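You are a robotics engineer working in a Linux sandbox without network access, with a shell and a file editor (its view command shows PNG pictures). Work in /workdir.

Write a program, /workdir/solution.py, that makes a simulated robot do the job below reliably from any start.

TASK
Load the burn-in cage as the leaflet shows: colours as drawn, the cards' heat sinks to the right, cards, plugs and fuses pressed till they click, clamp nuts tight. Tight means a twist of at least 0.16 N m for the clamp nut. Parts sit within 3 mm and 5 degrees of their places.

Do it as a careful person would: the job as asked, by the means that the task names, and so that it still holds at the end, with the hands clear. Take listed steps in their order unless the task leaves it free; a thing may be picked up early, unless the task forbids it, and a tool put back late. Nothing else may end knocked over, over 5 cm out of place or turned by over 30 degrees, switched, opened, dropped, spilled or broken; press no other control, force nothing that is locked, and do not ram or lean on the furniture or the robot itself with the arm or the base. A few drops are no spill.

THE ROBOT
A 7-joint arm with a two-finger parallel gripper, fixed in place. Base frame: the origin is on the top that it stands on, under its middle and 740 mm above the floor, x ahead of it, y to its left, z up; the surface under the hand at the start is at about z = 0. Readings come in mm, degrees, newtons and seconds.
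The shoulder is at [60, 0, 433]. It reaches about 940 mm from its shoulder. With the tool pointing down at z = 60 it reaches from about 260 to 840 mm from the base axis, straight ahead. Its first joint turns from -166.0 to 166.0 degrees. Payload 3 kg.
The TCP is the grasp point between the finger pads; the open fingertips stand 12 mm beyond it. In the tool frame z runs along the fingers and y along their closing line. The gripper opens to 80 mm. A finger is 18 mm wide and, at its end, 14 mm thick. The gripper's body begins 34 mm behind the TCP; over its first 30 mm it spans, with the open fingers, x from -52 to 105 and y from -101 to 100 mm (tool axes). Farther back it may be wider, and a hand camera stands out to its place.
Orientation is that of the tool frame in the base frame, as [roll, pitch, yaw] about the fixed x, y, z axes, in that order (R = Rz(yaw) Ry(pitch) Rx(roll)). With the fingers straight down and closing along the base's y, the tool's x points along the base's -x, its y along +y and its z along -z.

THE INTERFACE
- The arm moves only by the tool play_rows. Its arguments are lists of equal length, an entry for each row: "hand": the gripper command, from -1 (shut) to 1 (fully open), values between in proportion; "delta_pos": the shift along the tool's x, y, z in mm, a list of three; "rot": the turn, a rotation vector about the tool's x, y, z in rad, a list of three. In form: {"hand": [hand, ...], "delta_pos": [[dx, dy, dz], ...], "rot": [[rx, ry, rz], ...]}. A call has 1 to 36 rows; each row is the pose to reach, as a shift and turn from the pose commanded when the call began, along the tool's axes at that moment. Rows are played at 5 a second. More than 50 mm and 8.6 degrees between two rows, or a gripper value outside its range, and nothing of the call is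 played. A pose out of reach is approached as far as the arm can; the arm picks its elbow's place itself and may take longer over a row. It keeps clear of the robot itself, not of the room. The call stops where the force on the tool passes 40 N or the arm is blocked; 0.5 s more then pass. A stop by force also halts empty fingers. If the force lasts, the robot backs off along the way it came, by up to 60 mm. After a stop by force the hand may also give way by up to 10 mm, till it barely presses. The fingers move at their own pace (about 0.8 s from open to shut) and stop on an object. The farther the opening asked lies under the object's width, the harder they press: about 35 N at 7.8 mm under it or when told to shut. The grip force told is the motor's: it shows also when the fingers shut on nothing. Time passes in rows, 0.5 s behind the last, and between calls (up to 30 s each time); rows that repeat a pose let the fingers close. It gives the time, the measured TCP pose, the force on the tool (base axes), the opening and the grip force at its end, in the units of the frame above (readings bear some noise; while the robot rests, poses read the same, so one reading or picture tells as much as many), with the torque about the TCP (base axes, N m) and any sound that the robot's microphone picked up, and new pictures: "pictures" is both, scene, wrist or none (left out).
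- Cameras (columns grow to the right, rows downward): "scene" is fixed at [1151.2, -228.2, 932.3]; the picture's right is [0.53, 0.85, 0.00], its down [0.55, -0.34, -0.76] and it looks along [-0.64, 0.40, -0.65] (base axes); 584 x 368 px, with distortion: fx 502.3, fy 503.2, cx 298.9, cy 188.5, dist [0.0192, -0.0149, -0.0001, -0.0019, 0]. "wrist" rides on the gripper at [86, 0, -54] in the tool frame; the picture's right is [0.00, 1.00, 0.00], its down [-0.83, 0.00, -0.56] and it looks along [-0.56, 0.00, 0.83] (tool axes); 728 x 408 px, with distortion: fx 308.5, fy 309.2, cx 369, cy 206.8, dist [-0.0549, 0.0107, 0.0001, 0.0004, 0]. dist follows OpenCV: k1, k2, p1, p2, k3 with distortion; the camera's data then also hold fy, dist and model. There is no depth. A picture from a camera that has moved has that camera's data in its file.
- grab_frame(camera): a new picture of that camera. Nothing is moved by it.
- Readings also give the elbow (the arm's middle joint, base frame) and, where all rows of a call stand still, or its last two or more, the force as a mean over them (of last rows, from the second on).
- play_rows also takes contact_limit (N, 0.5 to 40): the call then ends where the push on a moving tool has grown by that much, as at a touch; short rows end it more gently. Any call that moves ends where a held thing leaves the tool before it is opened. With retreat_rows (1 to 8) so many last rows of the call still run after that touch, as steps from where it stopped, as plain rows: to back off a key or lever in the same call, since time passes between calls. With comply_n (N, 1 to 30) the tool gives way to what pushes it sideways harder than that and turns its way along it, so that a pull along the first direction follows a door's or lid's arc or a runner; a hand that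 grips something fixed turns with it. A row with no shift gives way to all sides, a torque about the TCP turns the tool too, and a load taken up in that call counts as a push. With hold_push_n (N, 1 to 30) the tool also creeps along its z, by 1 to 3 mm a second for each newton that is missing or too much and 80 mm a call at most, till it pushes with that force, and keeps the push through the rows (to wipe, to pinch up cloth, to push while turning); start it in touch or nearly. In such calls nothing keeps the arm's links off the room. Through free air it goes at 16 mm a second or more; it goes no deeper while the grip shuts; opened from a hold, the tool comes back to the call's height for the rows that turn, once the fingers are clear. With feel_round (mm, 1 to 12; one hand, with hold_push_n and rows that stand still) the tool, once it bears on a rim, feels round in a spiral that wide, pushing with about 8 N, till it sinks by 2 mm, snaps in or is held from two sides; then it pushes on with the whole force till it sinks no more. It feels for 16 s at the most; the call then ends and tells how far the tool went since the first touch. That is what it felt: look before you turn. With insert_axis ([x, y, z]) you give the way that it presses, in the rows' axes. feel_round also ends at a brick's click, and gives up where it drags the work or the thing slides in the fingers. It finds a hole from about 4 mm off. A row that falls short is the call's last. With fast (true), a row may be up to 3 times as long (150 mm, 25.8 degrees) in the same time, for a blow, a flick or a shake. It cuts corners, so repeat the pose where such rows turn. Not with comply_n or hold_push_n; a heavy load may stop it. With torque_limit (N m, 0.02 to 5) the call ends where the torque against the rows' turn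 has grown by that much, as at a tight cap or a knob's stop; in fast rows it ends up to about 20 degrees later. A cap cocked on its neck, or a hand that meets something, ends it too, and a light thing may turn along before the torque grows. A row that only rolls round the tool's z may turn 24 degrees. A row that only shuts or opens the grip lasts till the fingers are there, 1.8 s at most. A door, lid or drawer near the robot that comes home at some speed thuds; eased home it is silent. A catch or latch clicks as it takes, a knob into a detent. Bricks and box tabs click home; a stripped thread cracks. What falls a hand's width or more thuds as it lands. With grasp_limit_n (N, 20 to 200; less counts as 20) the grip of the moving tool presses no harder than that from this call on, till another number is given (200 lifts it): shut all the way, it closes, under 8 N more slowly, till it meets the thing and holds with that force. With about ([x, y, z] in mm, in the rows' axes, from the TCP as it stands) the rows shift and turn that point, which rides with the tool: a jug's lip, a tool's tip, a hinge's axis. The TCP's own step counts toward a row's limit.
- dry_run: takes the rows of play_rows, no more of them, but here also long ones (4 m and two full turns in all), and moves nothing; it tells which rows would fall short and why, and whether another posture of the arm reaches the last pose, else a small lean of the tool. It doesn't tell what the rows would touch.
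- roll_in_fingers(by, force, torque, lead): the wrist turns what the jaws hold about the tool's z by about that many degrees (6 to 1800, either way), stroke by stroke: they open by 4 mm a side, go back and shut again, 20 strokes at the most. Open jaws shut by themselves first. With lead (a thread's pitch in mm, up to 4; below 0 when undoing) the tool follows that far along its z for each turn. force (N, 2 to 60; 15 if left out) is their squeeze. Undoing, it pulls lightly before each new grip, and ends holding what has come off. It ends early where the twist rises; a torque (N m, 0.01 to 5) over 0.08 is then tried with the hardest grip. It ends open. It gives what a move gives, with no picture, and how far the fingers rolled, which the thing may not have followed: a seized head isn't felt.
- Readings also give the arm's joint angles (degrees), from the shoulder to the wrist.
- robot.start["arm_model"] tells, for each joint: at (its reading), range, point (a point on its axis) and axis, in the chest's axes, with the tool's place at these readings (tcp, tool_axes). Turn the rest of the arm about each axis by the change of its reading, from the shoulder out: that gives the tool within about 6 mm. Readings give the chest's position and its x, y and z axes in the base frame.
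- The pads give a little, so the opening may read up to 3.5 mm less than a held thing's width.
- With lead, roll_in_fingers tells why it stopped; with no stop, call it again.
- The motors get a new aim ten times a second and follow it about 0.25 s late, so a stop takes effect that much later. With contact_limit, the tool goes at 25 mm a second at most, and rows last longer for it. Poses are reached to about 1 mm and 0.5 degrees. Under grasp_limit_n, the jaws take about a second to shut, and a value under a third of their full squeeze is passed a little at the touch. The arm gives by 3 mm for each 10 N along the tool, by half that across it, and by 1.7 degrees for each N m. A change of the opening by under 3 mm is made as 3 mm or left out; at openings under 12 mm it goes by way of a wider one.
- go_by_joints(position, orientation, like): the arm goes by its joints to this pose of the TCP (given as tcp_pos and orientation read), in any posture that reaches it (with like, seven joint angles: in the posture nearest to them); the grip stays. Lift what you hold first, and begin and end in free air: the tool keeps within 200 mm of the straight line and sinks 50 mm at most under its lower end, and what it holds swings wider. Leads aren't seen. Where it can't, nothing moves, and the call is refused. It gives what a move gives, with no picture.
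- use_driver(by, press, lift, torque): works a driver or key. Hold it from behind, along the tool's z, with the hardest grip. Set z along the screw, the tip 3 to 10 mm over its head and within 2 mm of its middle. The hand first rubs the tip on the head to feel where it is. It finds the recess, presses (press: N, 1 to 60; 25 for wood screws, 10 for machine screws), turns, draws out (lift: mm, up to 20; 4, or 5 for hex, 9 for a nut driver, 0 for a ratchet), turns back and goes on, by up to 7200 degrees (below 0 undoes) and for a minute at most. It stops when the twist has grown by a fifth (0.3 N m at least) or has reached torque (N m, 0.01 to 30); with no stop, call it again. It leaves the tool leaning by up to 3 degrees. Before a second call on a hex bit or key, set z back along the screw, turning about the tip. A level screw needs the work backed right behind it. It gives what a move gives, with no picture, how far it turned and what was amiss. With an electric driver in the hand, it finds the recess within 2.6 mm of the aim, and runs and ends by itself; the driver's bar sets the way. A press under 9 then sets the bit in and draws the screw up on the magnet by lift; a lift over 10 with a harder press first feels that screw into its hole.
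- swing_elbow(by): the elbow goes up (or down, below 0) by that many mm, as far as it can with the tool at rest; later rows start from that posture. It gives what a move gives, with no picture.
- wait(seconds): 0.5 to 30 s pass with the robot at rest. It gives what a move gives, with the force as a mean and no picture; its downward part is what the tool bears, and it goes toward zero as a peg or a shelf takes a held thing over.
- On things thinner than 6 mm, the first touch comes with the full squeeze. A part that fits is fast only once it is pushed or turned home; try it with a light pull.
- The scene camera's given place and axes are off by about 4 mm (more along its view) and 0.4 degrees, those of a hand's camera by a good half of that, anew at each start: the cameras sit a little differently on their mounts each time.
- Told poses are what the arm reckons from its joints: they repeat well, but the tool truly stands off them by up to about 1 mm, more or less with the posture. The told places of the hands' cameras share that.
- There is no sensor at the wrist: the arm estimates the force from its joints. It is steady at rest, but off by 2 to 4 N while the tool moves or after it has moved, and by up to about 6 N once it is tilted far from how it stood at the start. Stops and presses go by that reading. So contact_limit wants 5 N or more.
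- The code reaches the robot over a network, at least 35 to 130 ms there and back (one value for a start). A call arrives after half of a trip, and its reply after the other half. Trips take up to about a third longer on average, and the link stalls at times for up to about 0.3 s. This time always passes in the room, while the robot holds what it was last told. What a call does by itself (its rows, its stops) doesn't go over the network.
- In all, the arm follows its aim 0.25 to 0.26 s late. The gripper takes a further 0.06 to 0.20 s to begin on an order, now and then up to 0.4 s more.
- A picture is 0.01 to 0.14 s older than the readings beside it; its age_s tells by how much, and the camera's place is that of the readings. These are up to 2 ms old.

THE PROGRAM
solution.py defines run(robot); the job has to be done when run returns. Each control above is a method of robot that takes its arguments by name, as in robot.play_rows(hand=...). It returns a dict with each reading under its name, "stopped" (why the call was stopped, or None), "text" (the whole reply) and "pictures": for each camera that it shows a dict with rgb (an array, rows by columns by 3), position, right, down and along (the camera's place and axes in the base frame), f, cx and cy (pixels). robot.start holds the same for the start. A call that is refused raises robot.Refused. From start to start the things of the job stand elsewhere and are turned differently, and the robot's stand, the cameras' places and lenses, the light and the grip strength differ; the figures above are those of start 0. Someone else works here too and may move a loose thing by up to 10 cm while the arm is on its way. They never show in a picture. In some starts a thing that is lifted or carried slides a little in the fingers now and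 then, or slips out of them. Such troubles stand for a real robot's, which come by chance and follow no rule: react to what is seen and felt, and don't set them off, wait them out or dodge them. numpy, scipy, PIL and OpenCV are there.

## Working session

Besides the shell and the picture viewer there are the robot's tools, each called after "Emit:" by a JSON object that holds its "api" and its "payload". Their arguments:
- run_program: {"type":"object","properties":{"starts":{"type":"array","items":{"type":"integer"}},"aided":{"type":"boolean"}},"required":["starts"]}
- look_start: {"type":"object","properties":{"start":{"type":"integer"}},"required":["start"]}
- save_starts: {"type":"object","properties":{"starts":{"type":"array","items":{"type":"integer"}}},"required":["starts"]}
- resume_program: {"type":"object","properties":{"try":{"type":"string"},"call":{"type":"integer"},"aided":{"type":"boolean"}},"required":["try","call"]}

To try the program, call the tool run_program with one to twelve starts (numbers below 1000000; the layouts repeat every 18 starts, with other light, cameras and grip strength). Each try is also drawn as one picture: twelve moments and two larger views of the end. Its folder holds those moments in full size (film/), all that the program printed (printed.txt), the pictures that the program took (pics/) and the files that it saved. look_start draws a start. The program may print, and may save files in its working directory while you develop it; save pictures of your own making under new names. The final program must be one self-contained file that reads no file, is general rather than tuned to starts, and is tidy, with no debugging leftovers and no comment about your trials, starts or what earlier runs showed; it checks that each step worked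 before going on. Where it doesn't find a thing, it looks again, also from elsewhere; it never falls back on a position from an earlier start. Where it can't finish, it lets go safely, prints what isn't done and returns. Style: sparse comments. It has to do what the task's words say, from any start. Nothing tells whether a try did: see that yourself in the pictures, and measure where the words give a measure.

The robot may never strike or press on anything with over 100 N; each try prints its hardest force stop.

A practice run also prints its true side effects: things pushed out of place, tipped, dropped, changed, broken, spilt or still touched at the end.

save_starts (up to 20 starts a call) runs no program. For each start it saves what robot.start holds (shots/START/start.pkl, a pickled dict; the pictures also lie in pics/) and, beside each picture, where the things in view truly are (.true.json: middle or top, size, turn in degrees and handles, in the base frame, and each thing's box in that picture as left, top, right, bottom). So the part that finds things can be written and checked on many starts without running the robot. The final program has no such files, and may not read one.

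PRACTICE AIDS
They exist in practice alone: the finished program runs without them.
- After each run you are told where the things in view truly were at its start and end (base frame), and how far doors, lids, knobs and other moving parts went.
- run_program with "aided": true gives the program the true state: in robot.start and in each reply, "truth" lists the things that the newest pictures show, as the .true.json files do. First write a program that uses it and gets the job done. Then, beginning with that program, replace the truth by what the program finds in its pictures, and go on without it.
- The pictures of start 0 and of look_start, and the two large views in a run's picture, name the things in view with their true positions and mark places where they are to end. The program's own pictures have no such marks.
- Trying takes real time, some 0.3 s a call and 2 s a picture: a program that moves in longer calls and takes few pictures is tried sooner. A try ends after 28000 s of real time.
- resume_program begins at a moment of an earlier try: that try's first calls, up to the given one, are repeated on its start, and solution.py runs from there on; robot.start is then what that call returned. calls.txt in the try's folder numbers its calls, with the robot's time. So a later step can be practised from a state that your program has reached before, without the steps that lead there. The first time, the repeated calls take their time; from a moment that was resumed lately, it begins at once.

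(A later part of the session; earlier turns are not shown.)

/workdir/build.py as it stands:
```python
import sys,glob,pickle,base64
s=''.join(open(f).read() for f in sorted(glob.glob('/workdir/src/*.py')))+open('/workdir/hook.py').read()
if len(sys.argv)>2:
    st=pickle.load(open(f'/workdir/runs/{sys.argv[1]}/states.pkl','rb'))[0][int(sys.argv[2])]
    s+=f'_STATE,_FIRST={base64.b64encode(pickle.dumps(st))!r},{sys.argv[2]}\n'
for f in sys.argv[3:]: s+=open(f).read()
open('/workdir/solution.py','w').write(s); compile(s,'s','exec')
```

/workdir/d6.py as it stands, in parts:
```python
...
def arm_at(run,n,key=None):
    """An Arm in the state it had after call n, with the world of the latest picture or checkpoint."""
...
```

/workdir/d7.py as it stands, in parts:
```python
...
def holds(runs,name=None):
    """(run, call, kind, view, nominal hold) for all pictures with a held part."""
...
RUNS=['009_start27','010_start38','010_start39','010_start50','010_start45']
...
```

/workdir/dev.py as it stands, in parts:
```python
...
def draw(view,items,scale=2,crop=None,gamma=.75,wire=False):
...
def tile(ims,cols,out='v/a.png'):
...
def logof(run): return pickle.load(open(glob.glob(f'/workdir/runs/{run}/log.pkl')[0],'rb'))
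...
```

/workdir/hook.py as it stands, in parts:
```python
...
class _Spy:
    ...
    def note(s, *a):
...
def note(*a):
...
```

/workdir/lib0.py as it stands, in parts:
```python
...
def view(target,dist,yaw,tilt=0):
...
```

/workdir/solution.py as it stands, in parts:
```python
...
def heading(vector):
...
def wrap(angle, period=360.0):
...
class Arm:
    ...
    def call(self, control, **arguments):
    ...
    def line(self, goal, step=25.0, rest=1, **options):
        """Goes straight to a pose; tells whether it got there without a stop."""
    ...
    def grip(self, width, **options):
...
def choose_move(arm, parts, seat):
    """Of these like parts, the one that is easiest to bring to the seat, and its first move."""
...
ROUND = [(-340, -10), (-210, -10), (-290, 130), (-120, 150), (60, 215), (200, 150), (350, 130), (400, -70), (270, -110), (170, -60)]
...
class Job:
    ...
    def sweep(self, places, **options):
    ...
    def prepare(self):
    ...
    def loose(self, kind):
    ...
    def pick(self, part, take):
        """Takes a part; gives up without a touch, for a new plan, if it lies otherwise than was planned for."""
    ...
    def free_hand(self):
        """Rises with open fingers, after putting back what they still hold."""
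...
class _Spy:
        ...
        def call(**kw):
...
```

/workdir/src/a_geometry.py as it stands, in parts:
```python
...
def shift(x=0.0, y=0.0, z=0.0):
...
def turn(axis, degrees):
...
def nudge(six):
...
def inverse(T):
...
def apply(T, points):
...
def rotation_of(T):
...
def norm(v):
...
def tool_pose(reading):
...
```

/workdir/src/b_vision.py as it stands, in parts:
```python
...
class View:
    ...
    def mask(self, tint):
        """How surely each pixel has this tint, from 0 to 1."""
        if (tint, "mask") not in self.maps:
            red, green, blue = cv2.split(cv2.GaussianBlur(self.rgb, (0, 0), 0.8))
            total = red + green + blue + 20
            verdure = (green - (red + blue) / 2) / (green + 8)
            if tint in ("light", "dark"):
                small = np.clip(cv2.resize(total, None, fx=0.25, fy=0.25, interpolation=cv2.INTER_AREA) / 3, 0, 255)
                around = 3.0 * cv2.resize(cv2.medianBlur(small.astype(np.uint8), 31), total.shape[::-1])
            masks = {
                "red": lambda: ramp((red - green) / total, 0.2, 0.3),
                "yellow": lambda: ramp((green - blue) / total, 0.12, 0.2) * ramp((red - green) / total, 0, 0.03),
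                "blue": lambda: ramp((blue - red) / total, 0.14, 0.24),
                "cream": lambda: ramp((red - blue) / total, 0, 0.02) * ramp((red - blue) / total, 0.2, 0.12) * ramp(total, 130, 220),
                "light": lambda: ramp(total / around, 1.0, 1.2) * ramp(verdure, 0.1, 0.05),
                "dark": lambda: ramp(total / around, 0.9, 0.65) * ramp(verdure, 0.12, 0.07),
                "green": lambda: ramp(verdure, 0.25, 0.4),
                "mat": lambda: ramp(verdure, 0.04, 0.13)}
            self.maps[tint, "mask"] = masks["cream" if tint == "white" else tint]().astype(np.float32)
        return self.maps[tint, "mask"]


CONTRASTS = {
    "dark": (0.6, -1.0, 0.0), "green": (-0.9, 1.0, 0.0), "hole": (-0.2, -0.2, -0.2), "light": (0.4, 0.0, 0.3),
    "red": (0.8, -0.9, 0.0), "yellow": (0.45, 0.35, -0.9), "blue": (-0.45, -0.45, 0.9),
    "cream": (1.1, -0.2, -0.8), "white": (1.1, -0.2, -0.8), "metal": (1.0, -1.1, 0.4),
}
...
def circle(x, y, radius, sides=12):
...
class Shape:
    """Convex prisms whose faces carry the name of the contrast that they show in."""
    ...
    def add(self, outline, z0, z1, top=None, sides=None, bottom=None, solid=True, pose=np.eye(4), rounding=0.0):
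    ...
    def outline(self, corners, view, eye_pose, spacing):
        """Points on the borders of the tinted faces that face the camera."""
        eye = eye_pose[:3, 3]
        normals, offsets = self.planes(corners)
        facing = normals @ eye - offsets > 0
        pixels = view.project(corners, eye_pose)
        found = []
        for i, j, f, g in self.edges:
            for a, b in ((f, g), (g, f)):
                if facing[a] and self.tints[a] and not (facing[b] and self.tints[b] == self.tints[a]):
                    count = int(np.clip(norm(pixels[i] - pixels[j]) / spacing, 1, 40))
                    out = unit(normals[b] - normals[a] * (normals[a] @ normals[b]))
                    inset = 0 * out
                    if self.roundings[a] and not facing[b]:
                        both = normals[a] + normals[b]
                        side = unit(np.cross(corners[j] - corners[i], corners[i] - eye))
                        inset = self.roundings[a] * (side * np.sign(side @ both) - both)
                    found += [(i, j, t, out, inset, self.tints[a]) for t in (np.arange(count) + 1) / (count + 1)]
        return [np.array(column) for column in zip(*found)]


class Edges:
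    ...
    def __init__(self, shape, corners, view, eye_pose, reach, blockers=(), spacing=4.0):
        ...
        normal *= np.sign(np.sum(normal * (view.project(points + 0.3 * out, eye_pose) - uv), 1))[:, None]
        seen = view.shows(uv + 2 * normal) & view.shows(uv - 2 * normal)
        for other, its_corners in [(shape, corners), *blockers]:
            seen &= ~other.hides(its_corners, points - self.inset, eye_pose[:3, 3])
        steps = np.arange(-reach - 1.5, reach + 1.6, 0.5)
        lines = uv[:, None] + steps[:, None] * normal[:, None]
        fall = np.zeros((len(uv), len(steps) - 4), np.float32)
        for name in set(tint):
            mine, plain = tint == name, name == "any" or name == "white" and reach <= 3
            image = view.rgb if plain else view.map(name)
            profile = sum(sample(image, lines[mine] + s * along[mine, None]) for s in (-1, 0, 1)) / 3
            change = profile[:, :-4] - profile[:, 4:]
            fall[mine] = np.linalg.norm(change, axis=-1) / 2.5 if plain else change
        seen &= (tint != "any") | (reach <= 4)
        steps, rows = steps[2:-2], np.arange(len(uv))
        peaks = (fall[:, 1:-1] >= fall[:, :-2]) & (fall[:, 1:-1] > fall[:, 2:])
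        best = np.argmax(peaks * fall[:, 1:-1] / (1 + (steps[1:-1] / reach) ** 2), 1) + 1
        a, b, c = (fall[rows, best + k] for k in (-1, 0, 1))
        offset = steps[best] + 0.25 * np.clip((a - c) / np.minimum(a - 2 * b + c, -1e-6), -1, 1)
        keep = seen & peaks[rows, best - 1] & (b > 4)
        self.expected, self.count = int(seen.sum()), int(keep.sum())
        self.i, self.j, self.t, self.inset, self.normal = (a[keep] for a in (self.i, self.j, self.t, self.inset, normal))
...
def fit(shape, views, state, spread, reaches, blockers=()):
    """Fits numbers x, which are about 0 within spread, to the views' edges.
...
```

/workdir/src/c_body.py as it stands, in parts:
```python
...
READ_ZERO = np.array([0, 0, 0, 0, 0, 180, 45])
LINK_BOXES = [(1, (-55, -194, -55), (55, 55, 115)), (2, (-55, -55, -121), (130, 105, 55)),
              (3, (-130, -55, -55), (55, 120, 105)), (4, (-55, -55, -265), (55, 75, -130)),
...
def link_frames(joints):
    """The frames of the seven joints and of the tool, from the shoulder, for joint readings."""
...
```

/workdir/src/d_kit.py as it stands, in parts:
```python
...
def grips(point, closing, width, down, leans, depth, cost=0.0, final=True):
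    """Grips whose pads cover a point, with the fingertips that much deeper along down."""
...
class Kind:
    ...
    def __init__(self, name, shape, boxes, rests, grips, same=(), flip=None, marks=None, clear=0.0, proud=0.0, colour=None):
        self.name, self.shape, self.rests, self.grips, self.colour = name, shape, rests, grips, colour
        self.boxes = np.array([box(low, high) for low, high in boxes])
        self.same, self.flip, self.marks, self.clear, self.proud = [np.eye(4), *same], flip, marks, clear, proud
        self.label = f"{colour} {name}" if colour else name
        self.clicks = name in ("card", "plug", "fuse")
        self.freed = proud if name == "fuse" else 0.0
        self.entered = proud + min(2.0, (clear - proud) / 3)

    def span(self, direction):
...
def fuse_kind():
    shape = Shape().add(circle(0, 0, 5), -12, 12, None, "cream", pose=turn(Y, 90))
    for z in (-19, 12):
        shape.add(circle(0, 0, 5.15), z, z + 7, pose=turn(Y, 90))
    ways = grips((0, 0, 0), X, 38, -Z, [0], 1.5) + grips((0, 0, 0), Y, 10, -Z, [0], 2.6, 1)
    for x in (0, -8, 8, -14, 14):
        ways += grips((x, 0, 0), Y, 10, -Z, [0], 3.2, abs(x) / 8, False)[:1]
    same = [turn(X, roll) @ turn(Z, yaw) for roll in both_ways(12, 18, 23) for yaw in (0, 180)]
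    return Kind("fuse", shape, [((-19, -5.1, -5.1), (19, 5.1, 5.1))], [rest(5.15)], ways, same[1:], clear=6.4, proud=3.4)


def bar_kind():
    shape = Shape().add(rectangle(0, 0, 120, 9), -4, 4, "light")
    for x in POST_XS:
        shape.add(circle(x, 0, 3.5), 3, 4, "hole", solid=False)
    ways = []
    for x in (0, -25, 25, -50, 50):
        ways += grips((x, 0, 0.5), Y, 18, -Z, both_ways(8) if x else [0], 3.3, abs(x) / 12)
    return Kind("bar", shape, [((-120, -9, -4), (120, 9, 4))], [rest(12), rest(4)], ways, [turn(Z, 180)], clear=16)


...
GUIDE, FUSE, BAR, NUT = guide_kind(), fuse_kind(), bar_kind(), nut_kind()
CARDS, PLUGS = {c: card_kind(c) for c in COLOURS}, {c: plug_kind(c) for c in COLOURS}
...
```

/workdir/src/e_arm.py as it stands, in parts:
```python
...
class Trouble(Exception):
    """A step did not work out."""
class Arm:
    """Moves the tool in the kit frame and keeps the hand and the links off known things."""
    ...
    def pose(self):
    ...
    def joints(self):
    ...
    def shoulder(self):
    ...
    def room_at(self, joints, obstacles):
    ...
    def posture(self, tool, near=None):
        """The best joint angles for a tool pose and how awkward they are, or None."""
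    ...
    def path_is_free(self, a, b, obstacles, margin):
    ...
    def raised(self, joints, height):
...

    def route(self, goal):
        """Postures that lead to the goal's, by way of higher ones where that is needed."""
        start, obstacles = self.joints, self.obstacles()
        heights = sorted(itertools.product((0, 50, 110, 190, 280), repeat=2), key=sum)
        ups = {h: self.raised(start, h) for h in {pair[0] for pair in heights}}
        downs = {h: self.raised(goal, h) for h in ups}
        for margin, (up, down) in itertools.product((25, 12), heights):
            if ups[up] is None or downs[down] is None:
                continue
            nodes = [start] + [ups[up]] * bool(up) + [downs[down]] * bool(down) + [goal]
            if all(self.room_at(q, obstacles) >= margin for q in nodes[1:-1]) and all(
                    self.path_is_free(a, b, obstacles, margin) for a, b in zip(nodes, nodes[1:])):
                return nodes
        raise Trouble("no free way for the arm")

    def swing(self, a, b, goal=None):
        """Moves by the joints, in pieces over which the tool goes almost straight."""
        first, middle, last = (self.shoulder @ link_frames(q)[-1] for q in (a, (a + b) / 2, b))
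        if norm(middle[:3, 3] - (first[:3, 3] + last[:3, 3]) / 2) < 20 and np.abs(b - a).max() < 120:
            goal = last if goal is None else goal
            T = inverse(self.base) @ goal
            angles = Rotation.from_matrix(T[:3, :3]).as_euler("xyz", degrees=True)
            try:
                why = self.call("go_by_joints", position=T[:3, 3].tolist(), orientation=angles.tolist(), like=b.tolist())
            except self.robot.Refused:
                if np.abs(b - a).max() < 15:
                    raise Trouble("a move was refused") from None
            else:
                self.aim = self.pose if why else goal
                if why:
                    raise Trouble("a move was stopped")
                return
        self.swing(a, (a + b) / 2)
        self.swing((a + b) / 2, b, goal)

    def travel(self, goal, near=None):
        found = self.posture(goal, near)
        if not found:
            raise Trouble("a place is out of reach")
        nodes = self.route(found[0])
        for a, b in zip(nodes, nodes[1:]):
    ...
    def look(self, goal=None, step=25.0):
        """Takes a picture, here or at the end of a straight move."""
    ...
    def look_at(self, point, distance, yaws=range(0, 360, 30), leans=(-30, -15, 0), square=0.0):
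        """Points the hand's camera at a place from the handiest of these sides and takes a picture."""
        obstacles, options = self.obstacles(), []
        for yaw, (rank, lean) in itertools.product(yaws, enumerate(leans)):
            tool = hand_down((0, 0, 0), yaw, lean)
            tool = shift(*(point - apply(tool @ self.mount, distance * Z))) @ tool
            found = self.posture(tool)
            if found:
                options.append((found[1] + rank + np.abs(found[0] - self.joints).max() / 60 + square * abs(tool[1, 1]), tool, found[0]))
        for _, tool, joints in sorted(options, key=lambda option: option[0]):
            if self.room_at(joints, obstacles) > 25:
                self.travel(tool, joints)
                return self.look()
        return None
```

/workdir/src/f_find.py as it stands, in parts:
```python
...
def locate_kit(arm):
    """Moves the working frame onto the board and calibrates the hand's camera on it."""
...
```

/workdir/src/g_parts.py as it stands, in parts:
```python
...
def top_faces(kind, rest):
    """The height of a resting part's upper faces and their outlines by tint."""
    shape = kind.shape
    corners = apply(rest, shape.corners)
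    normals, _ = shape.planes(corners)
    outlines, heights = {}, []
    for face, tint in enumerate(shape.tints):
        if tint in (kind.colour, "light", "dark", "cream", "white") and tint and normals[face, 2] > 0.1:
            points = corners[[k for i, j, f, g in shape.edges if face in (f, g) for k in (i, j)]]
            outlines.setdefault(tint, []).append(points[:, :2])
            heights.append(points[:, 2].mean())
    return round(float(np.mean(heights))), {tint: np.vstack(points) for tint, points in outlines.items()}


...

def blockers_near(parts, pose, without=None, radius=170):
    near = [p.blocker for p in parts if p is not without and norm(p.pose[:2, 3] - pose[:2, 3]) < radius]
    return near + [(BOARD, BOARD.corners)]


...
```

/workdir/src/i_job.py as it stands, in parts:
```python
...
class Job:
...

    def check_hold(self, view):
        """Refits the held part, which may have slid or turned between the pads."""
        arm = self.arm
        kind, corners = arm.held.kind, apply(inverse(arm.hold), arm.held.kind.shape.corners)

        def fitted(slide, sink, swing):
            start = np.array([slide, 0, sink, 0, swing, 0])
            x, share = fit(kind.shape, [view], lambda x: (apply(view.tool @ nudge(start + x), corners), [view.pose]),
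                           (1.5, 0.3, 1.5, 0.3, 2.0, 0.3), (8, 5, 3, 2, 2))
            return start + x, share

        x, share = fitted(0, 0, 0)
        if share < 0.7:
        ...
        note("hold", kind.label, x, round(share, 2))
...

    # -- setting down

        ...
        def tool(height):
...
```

View /workdir/v/a.png

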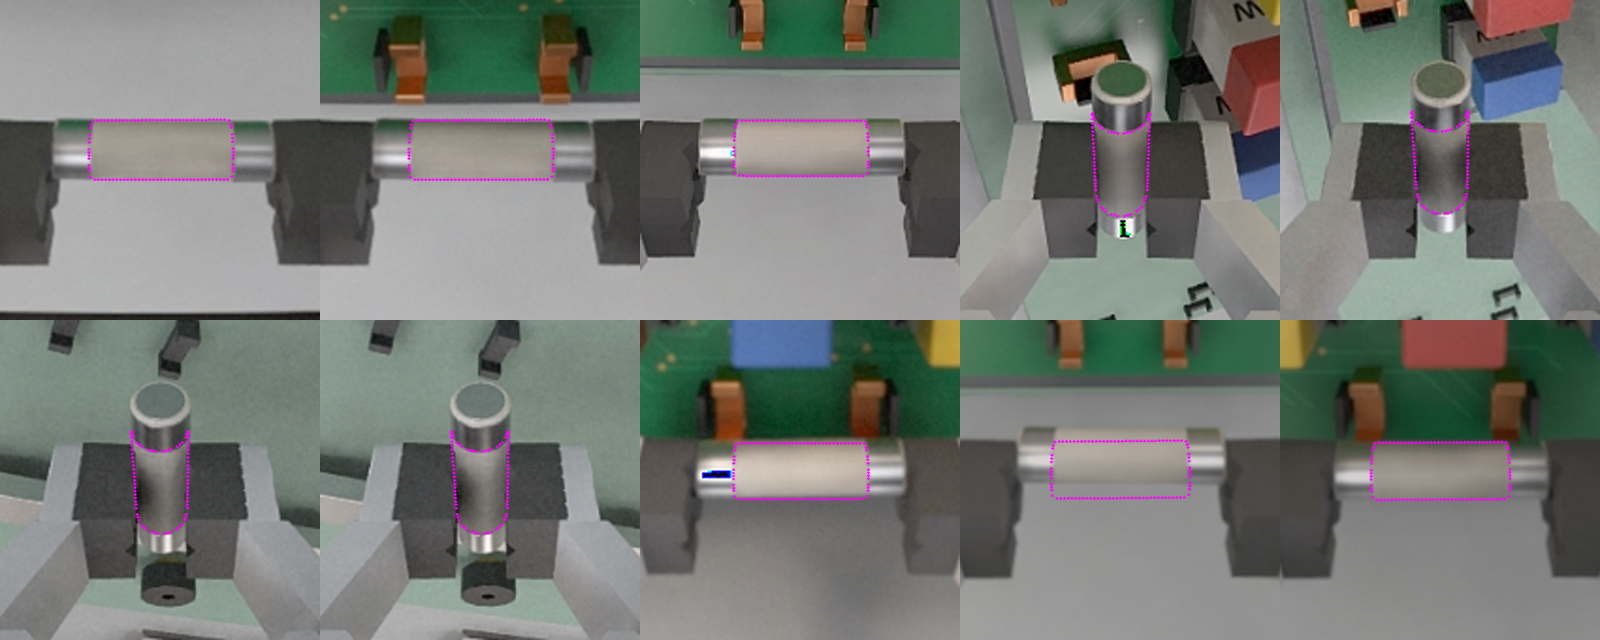

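```bash
cd /workdir && cat > ed.py <<'E'
def sub(f,a,b,n=1):
    f=f if '/' in f or f.endswith('hook.py') else __import__('glob').glob(f'/workdir/src/{f}_*.py')[0]
    s=open(f).read(); assert s.count(a)>=1,(f,a); open(f,'w').write(s.replace(a,b,n))
def between(f,a,b,new):
    f=__import__('glob').glob(f'/workdir/src/{f}_*.py')[0]
    s=open(f).read(); i=s.index(a); j=len(s) if b is None else s.index(b,i+1); open(f,'w').write(s[:i]+new+s[j:])
E
python3 - <<'E'
from ed import *
sub('b','''mine, plain = tint == name, name == "any" or name == "white" and reach <= 3''','''mine, plain = tint == name, name in UNTINTED or name in ("white", "cream") and reach <= 3''')
sub('b','''seen &= (tint != "any") | (reach <= 4)''','''seen &= ~np.isin(tint, UNTINTED) | (reach <= 4)''')
sub('b','''CONTRASTS = {''','''UNTINTED = ("any", "other")
CONTRASTS = {''')
between('d','''    shape = Shape().add(circle(0, 0, 5), -12''','    ways = grips((0, 0, 0), X, 38','''    shape = Shape().add(circle(0, 0, 4.9), -12, 12, None, "cream", pose=turn(Y, 90))
    for end in (turn(Y, 90), turn(Y, -90)):
        shape.add(circle(0, 0, 5.15), 12, 18.4, "any", "any", pose=end).add(circle(0, 0, 4.3), 18, 19, "other", solid=False, pose=end)
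''')
sub('g','''def blockers_near(''','''def fit_held(kind, hold, view):
    """How far a part has slid and turned between the pads, and the share of its outline that was seen."""
    corners = apply(inverse(hold), kind.shape.corners)

    def fitted(start, reaches):
        x, share = fit(kind.shape, [view], lambda x: (apply(view.tool @ nudge(start + x), corners), [view.pose]),
                       (1.5, 0.3, 1.5, 0.3, 2.0, 0.3), reaches)
        return start + x, share

    def best(fits):
        return max(fits, key=lambda found: found[1] - 0.008 * norm(found[0][:3]) - 0.003 * abs(found[0][4]))

    coarse, fine = (9, 6, 4, 3, 2, 2), (4, 4, 3, 2, 2)
    found = best(fitted(np.zeros(6), reaches) for reaches in (coarse, fine))
    if found[1] < 0.85:
        starts = [np.array([x, 0, z, 0, swing, 0]) for x, z, swing in itertools.product((-4, -2, 0, 2, 4), (-2, 1, 4), (-15, -7, 0, 7, 15))]
        tried = sorted((fitted(start, (4, 3) if kind is FUSE else (9, 5, 3)) for start in starts), key=lambda found: -found[1])
        other = best(fitted(x, fine) for x, _ in tried[:4])
        found = other if other[1] > max(found[1] + 0.07, 0.6) else found
    return found


def blockers_near(''')
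between('i','    def check_hold','    # -- setting down','''    def check_hold(self, view):
        arm = self.arm
        x, share = fit_held(arm.held.kind, arm.hold, view)
        note("hold", arm.held.kind.label, x, round(share, 2))
        if share > 0.45:
            arm.hold = arm.hold @ inverse(nudge(x))

''')
E
cat > d8.py <<'E'
from d7 import *
rng=np.random.default_rng(0)
for name in sys.argv[1:]:
    H=list(holds(RUNS+['010_start36'],name)); H=[H[k] for k in np.unique(np.linspace(0,len(H)-1,14).astype(int))]; t=time.time()
    for run,n,kind,v,h in H:
        x,sh=fit_held(kind,h,v); true=h@inverse(nudge(x)); out=[]
        for k in range(3):
            d=np.array([rng.uniform(-4,4),0,rng.uniform(0,5),0,rng.uniform(-17,17),0]); h2=true@nudge(d)
            x2,s2=fit_held(kind,h2,v); est=h2@inverse(nudge(x2)); E=est@inverse(true)
            out.append(f"{norm(E[:3,3]):.1f}/{np.degrees(np.arccos(min(1,E[0,0]))) if name=='fuse' else norm(rotation_of(E)):.1f}/{s2:.2f}")
        print(name,run[-2:],n,x[[0,2,4]].round(1),round(sh,2),*out)
    print(round((time.time()-t)/len(H)/4,2),'s')
E
python3 d8.py fuse > /tmp/a.txt & python3 d8.py guide bar > /tmp/b.txt; wait; cat /tmp/a.txt /tmp/b.txt | sed 's/  */ /g'
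```

```text
fuse 27 50 [ 0.4 -0.4 0.4] 0.89 0.8/0.1/0.94 0.3/0.2/0.92 0.6/0.1/0.98
fuse 27 54 [ 0.4 -0.4 0.3] 0.92 0.4/0.3/0.97 0.6/0.1/0.93 0.2/0.3/0.99
fuse 27 78 [ 0.3 -0.4 0.5] 0.91 0.4/0.2/0.95 1.9/0.1/0.90 0.2/0.2/0.97
fuse 38 448 [-1.2 0.1 7.3] 0.9 0.1/0.0/0.90 0.3/0.0/0.90 0.4/0.0/0.85
fuse 38 503 [ 0.1 -0. -2.1] 0.92 1.1/0.2/0.95 0.8/0.7/0.94 0.6/0.0/0.92
fuse 39 561 [-0.2 -0.1 0.2] 0.89 0.6/0.0/0.92 0.2/0.0/0.92 0.3/0.1/0.90
fuse 39 584 [ 0.4 -0.3 -0.3] 0.89 1.9/0.8/0.89 2.6/1.1/0.97 2.6/0.9/0.92
fuse 39 594 [-0.5 0.3 -0.4] 0.97 1.1/4.9/0.91 0.4/0.3/1.00 0.9/0.4/1.00
fuse 39 606 [-0.6 0.3 -0.4] 0.97 0.2/0.1/0.97 0.7/0.4/1.00 1.0/0.5/1.00
fuse 50 464 [0.4 0.2 0.5] 0.89 0.8/0.0/0.91 1.2/0.0/0.90 0.7/0.0/0.91
fuse 50 468 [0.8 0. 0.8] 0.89 0.6/0.0/0.86 0.7/0.1/0.86 0.9/0.0/0.85
fuse 50 492 [0.6 1.2 0.5] 0.85 0.7/0.1/0.86 1.3/0.1/0.86 0.8/0.0/0.88
fuse 45 404 [ 0.7 3.8 -6.2] 0.93 0.4/0.1/0.91 0.3/0.1/0.91 0.2/0.1/0.91
fuse 45 429 [0.1 0. 0.2] 0.7 0.3/0.1/0.74 0.2/0.1/0.74 0.6/0.1/0.74
0.77 s
guide 38 51 [ 0.4 -0.1 0.1] 0.71 0.0/0.0/0.70 0.0/0.0/0.70 0.0/0.0/0.71
guide 38 52 [ 0.4 -0.2 0.1] 0.73 0.0/0.0/0.73 0.0/0.0/0.73 0.0/0.0/0.72
guide 38 70 [-0. -0.3 -0.1] 0.74 0.1/0.1/0.72 0.1/0.1/0.73 0.1/0.1/0.73
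guide 39 91 [ 0.2 -0.4 -0.1] 0.82 0.0/0.0/0.81 0.0/0.0/0.81 0.1/0.1/0.84
guide 39 92 [ 0.2 -0.4 -0.1] 0.79 0.0/0.0/0.77 0.0/0.0/0.78 0.0/0.0/0.78
guide 39 112 [ 0.4 -0.3 0. ] 0.79 0.0/0.0/0.74 0.0/0.0/0.73 0.0/0.0/0.73
guide 50 51 [ 0.5 -0.2 0. ] 0.59 0.0/0.0/0.59 2.8/13.4/0.14 3.3/10.8/0.17
guide 50 70 [-0.1 -0. -0.1] 0.68 0.0/0.1/0.68 0.1/0.1/0.69 0.0/0.0/0.68
guide 50 71 [-0.1 -0. -0.1] 0.69 0.1/0.0/0.70 0.0/0.0/0.69 0.0/0.0/0.69
guide 45 53 [ 0.3 -0.4 0. ] 0.65 0.0/0.0/0.65 0.0/0.0/0.65 0.0/0.0/0.65
guide 45 71 [0.1 2.4 0. ] 0.65 0.0/0.0/0.65 0.0/0.0/0.65 0.0/0.0/0.65
guide 36 54 [1.1 8. 0.8] 0.7 1.8/0.9/0.67 1.8/0.9/0.67 1.8/0.9/0.67
guide 36 55 [0.9 8.2 0.7] 0.72 1.4/0.8/0.67 1.5/0.8/0.67 1.5/0.8/0.67
guide 36 74 [ 0.4 -0.1 -0.2] 0.67 0.0/0.0/0.67 0.0/0.0/0.67 0.0/0.0/0.67
2.11 s
bar 27 99 [ 4. 0. -1.] 0.71 3.0/0.4/0.69 2.7/2.3/0.65 2.4/0.2/0.69
bar 27 100 [-0. 0.1 -0.6] 0.8 2.7/0.0/0.86 3.7/0.0/0.85 2.8/0.1/0.86
bar 50 517 [-2.3 -0.4 -1.6] 0.77 0.8/1.0/0.75 0.7/0.2/0.75 6.2/0.1/0.77
bar 50 563 [-0. 0.2 -1.6] 0.69 2.0/0.7/0.70 4.0/0.2/0.75 7.2/0.4/0.75
bar 50 609 [-0. 0.3 -1.4] 0.69 2.1/0.4/0.73 1.1/0.6/0.74 3.4/0.6/0.69
bar 50 655 [-1.7 -0.4 -2.2] 0.77 5.9/0.4/0.77 5.5/0.2/0.77 5.7/0.0/0.77
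bar 45 453 [0. 0.8 0.5] 0.85 2.9/0.3/0.91 3.4/0.3/0.91 2.9/0.3/0.91
bar 45 454 [-0. 1.3 -0.1] 0.94 0.6/0.0/0.94 0.3/0.2/0.94 2.5/0.5/0.91
1.49 s
```

```bash
cd /workdir && python3 - <<'E'
from ed import *
between('g','def fit_held','def blockers_near','''def fit_held(kind, hold, view):
    """The hold on a part that may have slid or turned between the pads, and the share of its outline seen."""
    corners, pads = apply(inverse(hold), kind.shape.corners), shift(z=8)

    def slide(x):
        return pads @ nudge(x) @ inverse(pads)

    def fitted(start, reaches):
        x, share = fit(kind.shape, [view], lambda x: (apply(view.tool @ slide(start + x), corners), [view.pose]),
                       (1.2, 0.3, 1.5, 0.3, 2.0, 0.3), reaches)
        return start + x, share

    def best(fits):
        return max(fits, key=lambda found: found[1] - 0.008 * norm(found[0][:3]) - 0.003 * abs(found[0][4]))

    coarse, fine = (9, 6, 4, 3, 2, 2), (4, 4, 3, 2, 2)
    x, share = best(fitted(np.zeros(6), reaches) for reaches in (coarse, fine))
    if share < 0.85:
        ways = ((0,), range(-12, 13, 3)) if kind.span(X) > 100 else ((-2.5, 0, 2.5), range(-16, 17, 8))
        starts = [np.r_[aside * X - sink * view.tool[2, :3], 0, swing, 0] for sink, aside, swing in itertools.product((-2, 1, 4, 7), *ways)]
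        tried = sorted((fitted(start, (4, 3) if kind is FUSE else (9, 5, 3)) for start in starts), key=lambda found: -found[1])
        other = best(fitted(start, fine) for start, _ in tried[:4])
        x, share = other if other[1] > max(share + 0.07, 0.5) else (x, share)
    return hold @ inverse(slide(x)), share


''')
between('i','    def check_hold','    # -- setting down','''    def check_hold(self, view):
        arm = self.arm
        hold, share = fit_held(arm.held.kind, arm.hold, view)
        note("hold", arm.held.kind.label, (inverse(hold) @ arm.hold @ (0, 0, 8, 1))[[0, 2]] - (0, 8), round(rotation_of(inverse(hold) @ arm.hold)[1], 1), round(share, 2))
        if share > 0.45:
            arm.hold = hold

''')
E
cat > d9.py <<'E'
from d7 import *
H=list(holds(RUNS,'bar')); ims=[]
for run,n,kind,v,h in [H[k] for k in (0,1,2,-1)]:
    h2,sh=fit_held(kind,h,v); print(n,(inverse(h2)@h)[:3,3],sh); ims.append(draw(v,[(kind.shape,v.tool@inverse(h2))],1.2))
tile(ims,2)
E
python3 d9.py
```

```text
99 [ 0.49  0.04 -2.47] 0.6923076923076923
100 [0.07 0.24 0.07] 0.8
517 [ 0.14 -0.08  0.47] 0.6875
454 [0.01 0.13 1.26] 0.9393939393939394
```

View /workdir/v/a.png

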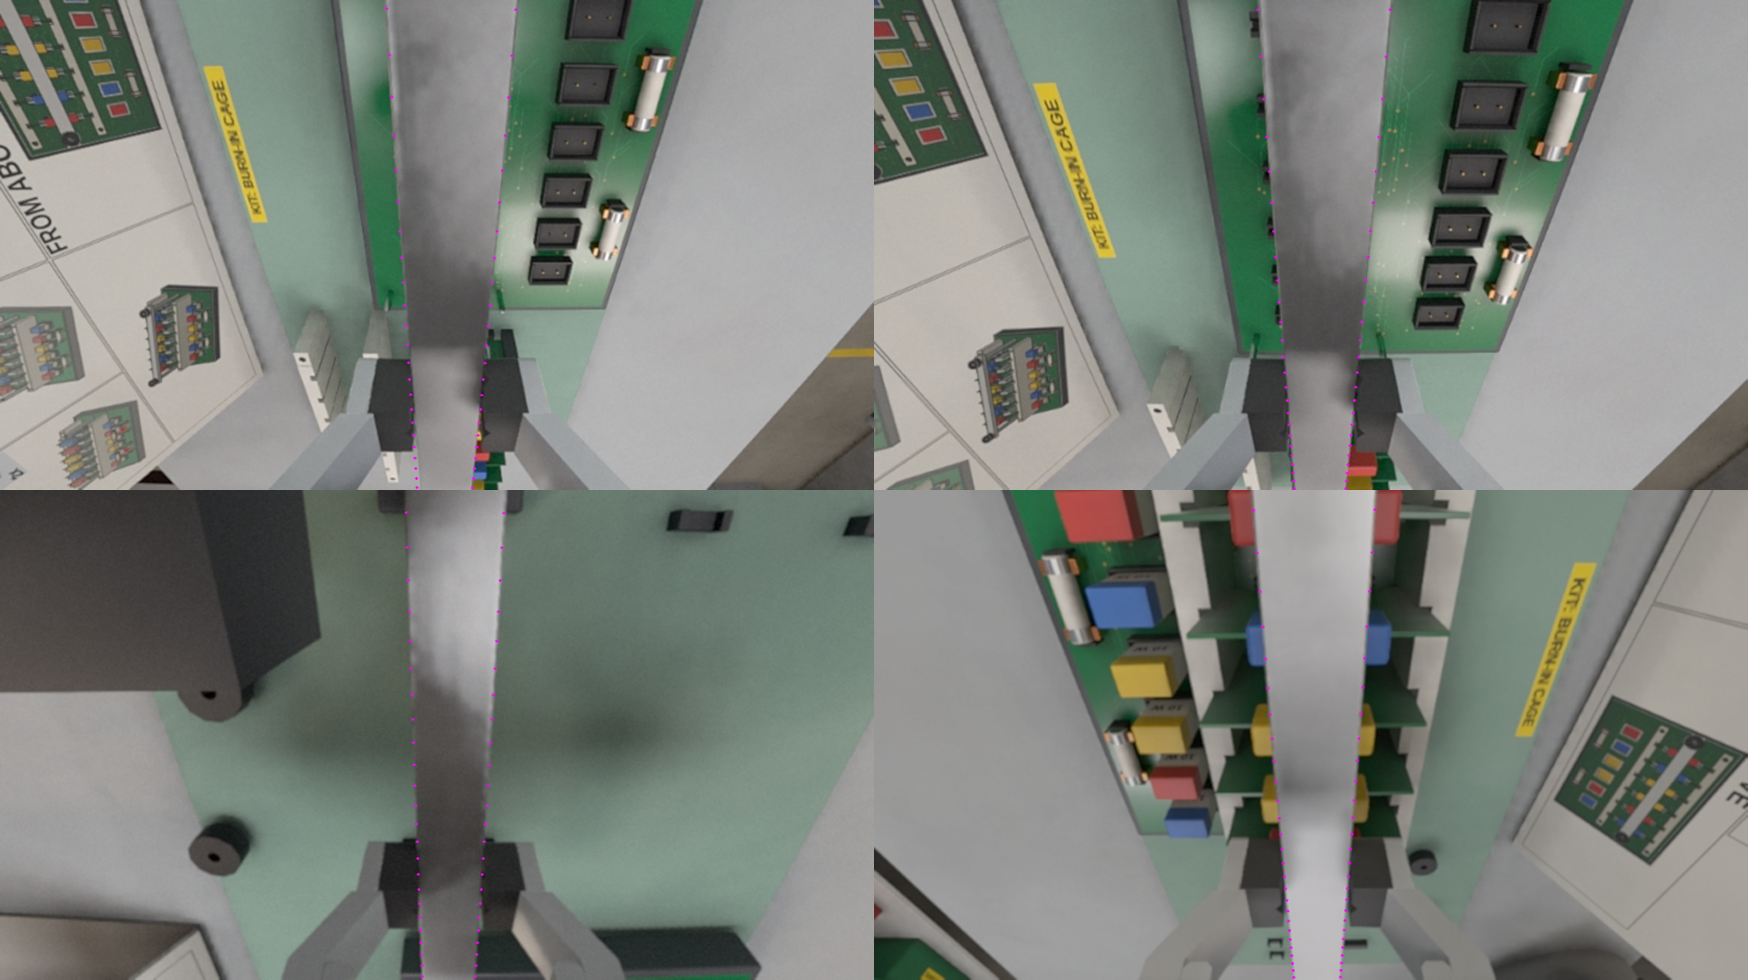

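```bash
cd /workdir && python3 - <<'E'
from ed import *
sub('b','''name in UNTINTED or name in ("white", "cream") and reach <= 3''','''name in UNTINTED or name in FAINT and reach <= 3''')
sub('b','''UNTINTED = ("any", "other")''','''UNTINTED, FAINT = ("any", "other"), ("white", "cream", "steel")''')
sub('b','''masks["cream" if tint == "white" else tint]()''','''masks[{"white": "cream", "steel": "light"}.get(tint, tint)]()''')
sub('b','''"metal": (1.0, -1.1, 0.4),''','''"metal": (1.0, -1.1, 0.4), "steel": (0.4, 0.0, 0.3),''')
sub('b','''/ spacing, 1, 40))''','''/ spacing, 1, 60))''')
sub('d','''-4, 4, "light")''','''-4, 4, "steel", rounding=0.6)''')
sub('g','''(kind.colour, "light", "dark", "cream", "white")''','''(kind.colour, "light", "dark", *FAINT)''')
sub('d','''min(2.0, (clear - proud) / 3)''','''min(2.0 if self.clicks else 4.5, (clear - proud) / 3)''')
between('e','    def route(self','    def swing(','''    def route(self, goal):
        """Postures that lead to the goal's, by way of higher ones where that is needed."""
        start, obstacles = self.joints, self.obstacles()
        heights = sorted(itertools.product((0, 50, 110, 190, 280), repeat=2), key=sum)
        ups = {h: self.raised(start, h) for h in {pair[0] for pair in heights}}
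        downs = {h: self.raised(goal, h) for h in ups}
        for margin, (up, down) in itertools.product((25, 12), heights):
            if ups[up] is None or downs[down] is None:
                continue
            nodes = [start] + [ups[up]] * bool(up) + [downs[down]] * bool(down) + [goal]
            if all(self.room_at(q, obstacles) >= margin for q in nodes[1:-1]) and all(
                    self.path_is_free(a, b, obstacles, margin) for a, b in zip(nodes, nodes[1:])):
                return nodes
        for margin in (15, 7):
            nodes = self.detour(start, goal, obstacles, margin)
            if nodes:
                return nodes
        raise Trouble("the arm found no free way")

    def detour(self, start, goal, obstacles, margin):
        """Postures between two others, found by growing a random tree from each, or None."""
        rng, ends = np.random.default_rng(0), [(q, self.room_at(q, obstacles) - 1) for q in (start, goal)]

        def free_stretch(a, b):
            count = int(norm((b - a) * LEVERS) / 25) + 1
            for k in range(count):
                q = a + (b - a) * (k + 1) / count
                least = min([margin] + [room + norm((q - end) * LEVERS) / 30 for end, room in ends])
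                if self.room_at(q, obstacles) < least or link_frames(q)[-1][2, 2] > 0.2:
                    return k / count
            return 1.0

        def grow(tree, target):
            branch = min(tree, key=lambda branch: norm((branch[-1] - target) * LEVERS))
            share = free_stretch(branch[-1], target)
            if share:
                tree.append(branch + [branch[-1] + (target - branch[-1]) * share])
            return share

        trees = [[start]], [[goal]]
        for k in range(600):
            mine, other = trees[k % 2], trees[1 - k % 2]
            target = rng.normal(mine[rng.integers(len(mine))][-1], rng.choice((40, 120, 300)) / LEVERS)
            if grow(mine, np.clip(target, self.limits[:, 0] + 3, self.limits[:, 1] - 3)) and grow(other, mine[-1][-1]) == 1:
                rest, nodes = trees[0][-1][1:-1] + trees[1][-1][::-1], [start]
                while rest:
                    far = next(i for i in reversed(range(len(rest))) if not i or free_stretch(nodes[-1], rest[i]) == 1)
                    nodes, rest = nodes + [rest[far]], rest[far + 1:]
                return nodes
        return None

''')
sub('c','''LINK_BOXES = [''','''LEVERS = np.array([9.0, 9.0, 7.0, 7.0, 4.0, 4.0, 2.0])  # about how many mm the hand moves for a degree
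LINK_BOXES = [''')
E
cat > d10.py <<'E'
from d6 import *
def show(arm,goal,near=None):
    f=arm.posture(goal,near); ob=arm.obstacles(); t=time.time()
    print('ends',arm.joints.round(),round(arm.room_at(arm.joints,ob),1),f[0].round(),round(arm.room_at(f[0],ob),1))
    try: nodes=arm.route(f[0])
    except Trouble as e: print(e,time.time()-t); return
    print(round(time.time()-t,1),'s')
    for q in nodes: print('  ',q.round(),(arm.shoulder@link_frames(q)[-1])[:3,3].round(),round(arm.room_at(q,ob)))
for run,n,kind,seat in (('010_start50',513,BAR,shift(0,37,119)),('010_start36',143,CARDS['blue'],shift(-48,37,74))):
    arm=arm_at(run,n); part=min((p for p in arm.parts if p.kind is kind),key=lambda p:norm(p.pose[:2,3]-arm.pose[:2,3]))
    arm.held=part; arm.hold=inverse(part.pose)@(base:=arm.base@tool_pose(logof(run)[n-1][2]))
    show(arm,shift(z=kind.clear+55)@seat@arm.hold)
# start 47
log=logof('010_start47')
class R:
    start=fat(log[0][2]); Refused=KeyError
    def grab_frame(camera): return fat(log[1][2])
arm=Arm(R); arm.travel=lambda g,n:(show(arm,g,n),1/0)
try: locate_kit(arm)
except ZeroDivisionError: pass
E
python3 d10.py
```

```text
ends [ 37.  24.  11. 166. -14.  -5.  62.] 10.7 [ 33.  17.   0. 133.   7.  36.  27.] 55.0
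0.7 s
   [ 37.  24.  11. 166. -14.  -5.  62.] [232.  72.  85.] 11
   [ 60.  -5.  37. 157.  38.  42.   4.] [464. -32. 232.] 34
   [ 33.  17.   0. 133.   7.  36.  27.] [-27.  37. 199.] 55
ends [ 28.  29.  59. 165. -55.   3. -42.] 19.6 [  67.    1.   -7.  155.   30.   40. -147.] 25.0
0.5 s
   [ 28.  29.  59. 165. -55.   3. -42.] [-349.   20.  172.] 20
   [ 34.  29.  56. 162. -59.   1. -41.] [-367.   34.  176.] 18
   [  80.   15.   23.  104.  -19.    7. -206.] [-358.  448.  558.] 56
   [  67.    1.   -7.  155.   30.   40. -147.] [-44.  37. 210.] 25
ends [-54.  -4.  -1. 146.  -0.  38. -55.] 44.6 [  5. -32.  -2. 166.  -5.  61.  -9.] 32.4
1.4 s
   [-54.  -4.  -1. 146.  -0.  38. -55.] [ 227. -322.  297.] 45
   [-30. -12.  57.  91.  35.  69. 116.] [-162.  362.  732.] 34
   [  7. -26.  18. 145. -48.  34.  -5.] [-15. 210. 503.] 40
   [  5. -32.  -2. 166.  -5.  61.  -9.] [-28. -48. 317.] 32
```

```bash
cd /workdir && python3 - <<'E'
from ed import *
between('e','''        trees = [[start]], [[goal]]''','    def swing(','''        def length(nodes):
            return sum(norm((b - a) * LEVERS) for a, b in zip(nodes, nodes[1:]))

        def pulled_tight(nodes):
            for _ in range(150):
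                if len(nodes) > 2:
                    k = rng.integers(1, len(nodes) - 1)
                    before, via, after = nodes[k - 1:k + 2]
                    moved = np.clip(via + ((before + after) / 2 - via) * rng.uniform(0, 0.7, 7), *bounds)
                    for piece in ([before, after], [before, moved, after])[rng.random() > 0.2:]:
                        if length(piece) < length([before, via, after]) and all(free_stretch(*pair) == 1 for pair in zip(piece, piece[1:])):
                            nodes = nodes[:k - 1] + piece + nodes[k + 2:]
                            break
            return nodes

        trees, ways = ([[start]], [[goal]]), []
        for k in range(600):
            mine, other = trees[k % 2], trees[1 - k % 2]
            target = rng.normal(mine[rng.integers(len(mine))][-1], rng.choice((30, 70, 150)) / LEVERS)
            if grow(mine, np.clip(target, *bounds)) and grow(other, mine[-1][-1]) == 1:
                ways.append(trees[0][-1][:-1] + trees[1][-1][::-1])
            if len(ways) == 5:
                break
        return ways and pulled_tight(min(ways, key=length))

''')
sub('e','''
        def free_stretch(a, b):''','''        bounds = self.limits[:, 0] + 3, self.limits[:, 1] - 3

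        def free_stretch(a, b):''')
sub('e','''from each, or None."""''','''from each."""''')
sub('e','''            if self.room_at(joints, obstacles) > 25:
                self.travel(tool, joints)
                return self.look()
''','''            if self.room_at(joints, obstacles) > 25:
                self.travel(tool, joints)
                return self.look()
''')
E
python3 d10.py
```

```text
ends [ 37.  24.  11. 166. -14.  -5.  62.] 10.7 [ 33.  17.   0. 133.   7.  36.  27.] 55.0
3.4 s
   [ 37.  24.  11. 166. -14.  -5.  62.] [232.  72.  85.] 11
   [ 37.  23.  15. 163. -19. -11.  77.] [222.  -1. 113.] 19
   [ 35.  20.  10. 148.  -7.   3.  55.] [ 68. -30. 158.] 35
   [ 33.  17.   0. 133.   7.  36.  27.] [-27.  37. 199.] 55
ends [ 28.  29.  59. 165. -55.   3. -42.] 19.6 [  67.    1.   -7.  155.   30.   40. -147.] 25.0
3.3 s
   [ 28.  29.  59. 165. -55.   3. -42.] [-349.   20.  172.] 20
   [ 39.  30.  57. 156. -52.  10. -99.] [-374.   66.  171.] 27
   [  54.   20.   33.  150.  -24.   21. -134.] [-217.  112.  145.] 44
   [  65.    9.    9.  148.    5.   32. -161.] [-89. 112. 193.] 29
   [  67.    1.   -7.  155.   30.   40. -147.] [-44.  37. 210.] 25
ends [-54.  -4.  -1. 146.  -0.  38. -55.] 44.6 [  5. -32.  -2. 166.  -5.  61.  -9.] 32.4
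4.7 s
   [-54.  -4.  -1. 146.  -0.  38. -55.] [ 227. -322.  297.] 45
   [ -5. -19.   1. 153.  -4.  50.  13.] [ 79.  -2. 333.] 21
   [  5. -32.  -2. 166.  -5.  61.  -9.] [-28. -48. 317.] 32
```

```bash
cd /workdir && cat > x_drop.py <<'E'
import os as _os
_ID = int(_os.getcwd().rsplit('start', 1)[1])
def _work(self):
    self.prepare(); arm = self.arm; rng = np.random.default_rng(_ID)
    def rise(height):
        if not arm.held: return Job.rise(self, height)
        heights = [h for h in (3, 8, 15, 25, 40, 60, 80) if h < height] + [height]; k = rng.integers(3, 6)
        rows = [inverse(arm.aim) @ up(h, arm.aim) for h in heights]; w = arm.held_width + 4.5; arm.held = None
        arm.call('play_rows', hand=[-1 if i < k else w / 40 - 1 for i in range(len(rows))], delta_pos=[r[:3, 3].tolist() for r in rows], rot=[[0, 0, 0]] * len(rows))
        arm.aim = arm.pose; arm.width = w; note('dropped at row', k)
    self.rise = rise
    done = []
    for k in (0, 1, 2, 3, 4):
        kind, seat = self.steps[k + (k > 1) * int(rng.integers(0, 2))]
        try:
            part, move = choose_move(arm, [p for p in self.loose(kind) if p not in done], seat)
            if not move: continue
            done.append(part)
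            self.pick(part, move.take) or self.pick(part, choose_move(arm, [part], seat)[1].take)
            arm.line(up(40, arm.aim)); arm.grip(80)
        except Trouble as t:
            note('TROUBLE', t); self.free_hand()
    self.sweep(ROUND[:5], square=3); self.sweep([(-270, 20)] * 1, yaws=(0, 30, -30)); self.sweep([(-270, 20)] * 1, yaws=(180, 150, 210))
    for t in arm.reading['truth']['things'] if isinstance(arm.reading['truth'], dict) else arm.reading['truth']:
        if 'card' in t['name']: note('END', t['name'], apply(arm.base, t['centre']).round(), round(wrap(t['yaw'] + heading(arm.base[:, 0]))), t['tilt'])
Job.work = _work
E
python3 build.py && cat x_drop.py >> solution.py; python3 -c "
from dev import *
print(logof('010_start36')[133][2]['truth'][0] if isinstance(logof('010_start36')[133][2]['truth'],list) else list(logof('010_start36')[133][2]['truth']))"
```

```text
{'name': 'card guide', 'centre': [255.0, 366.0, 57.0], 'size': [224.0, 12.0, 50.0], 'yaw': 180.0, 'tilt': 0, 'foot_top_z': [32.0, 82.0]}
```

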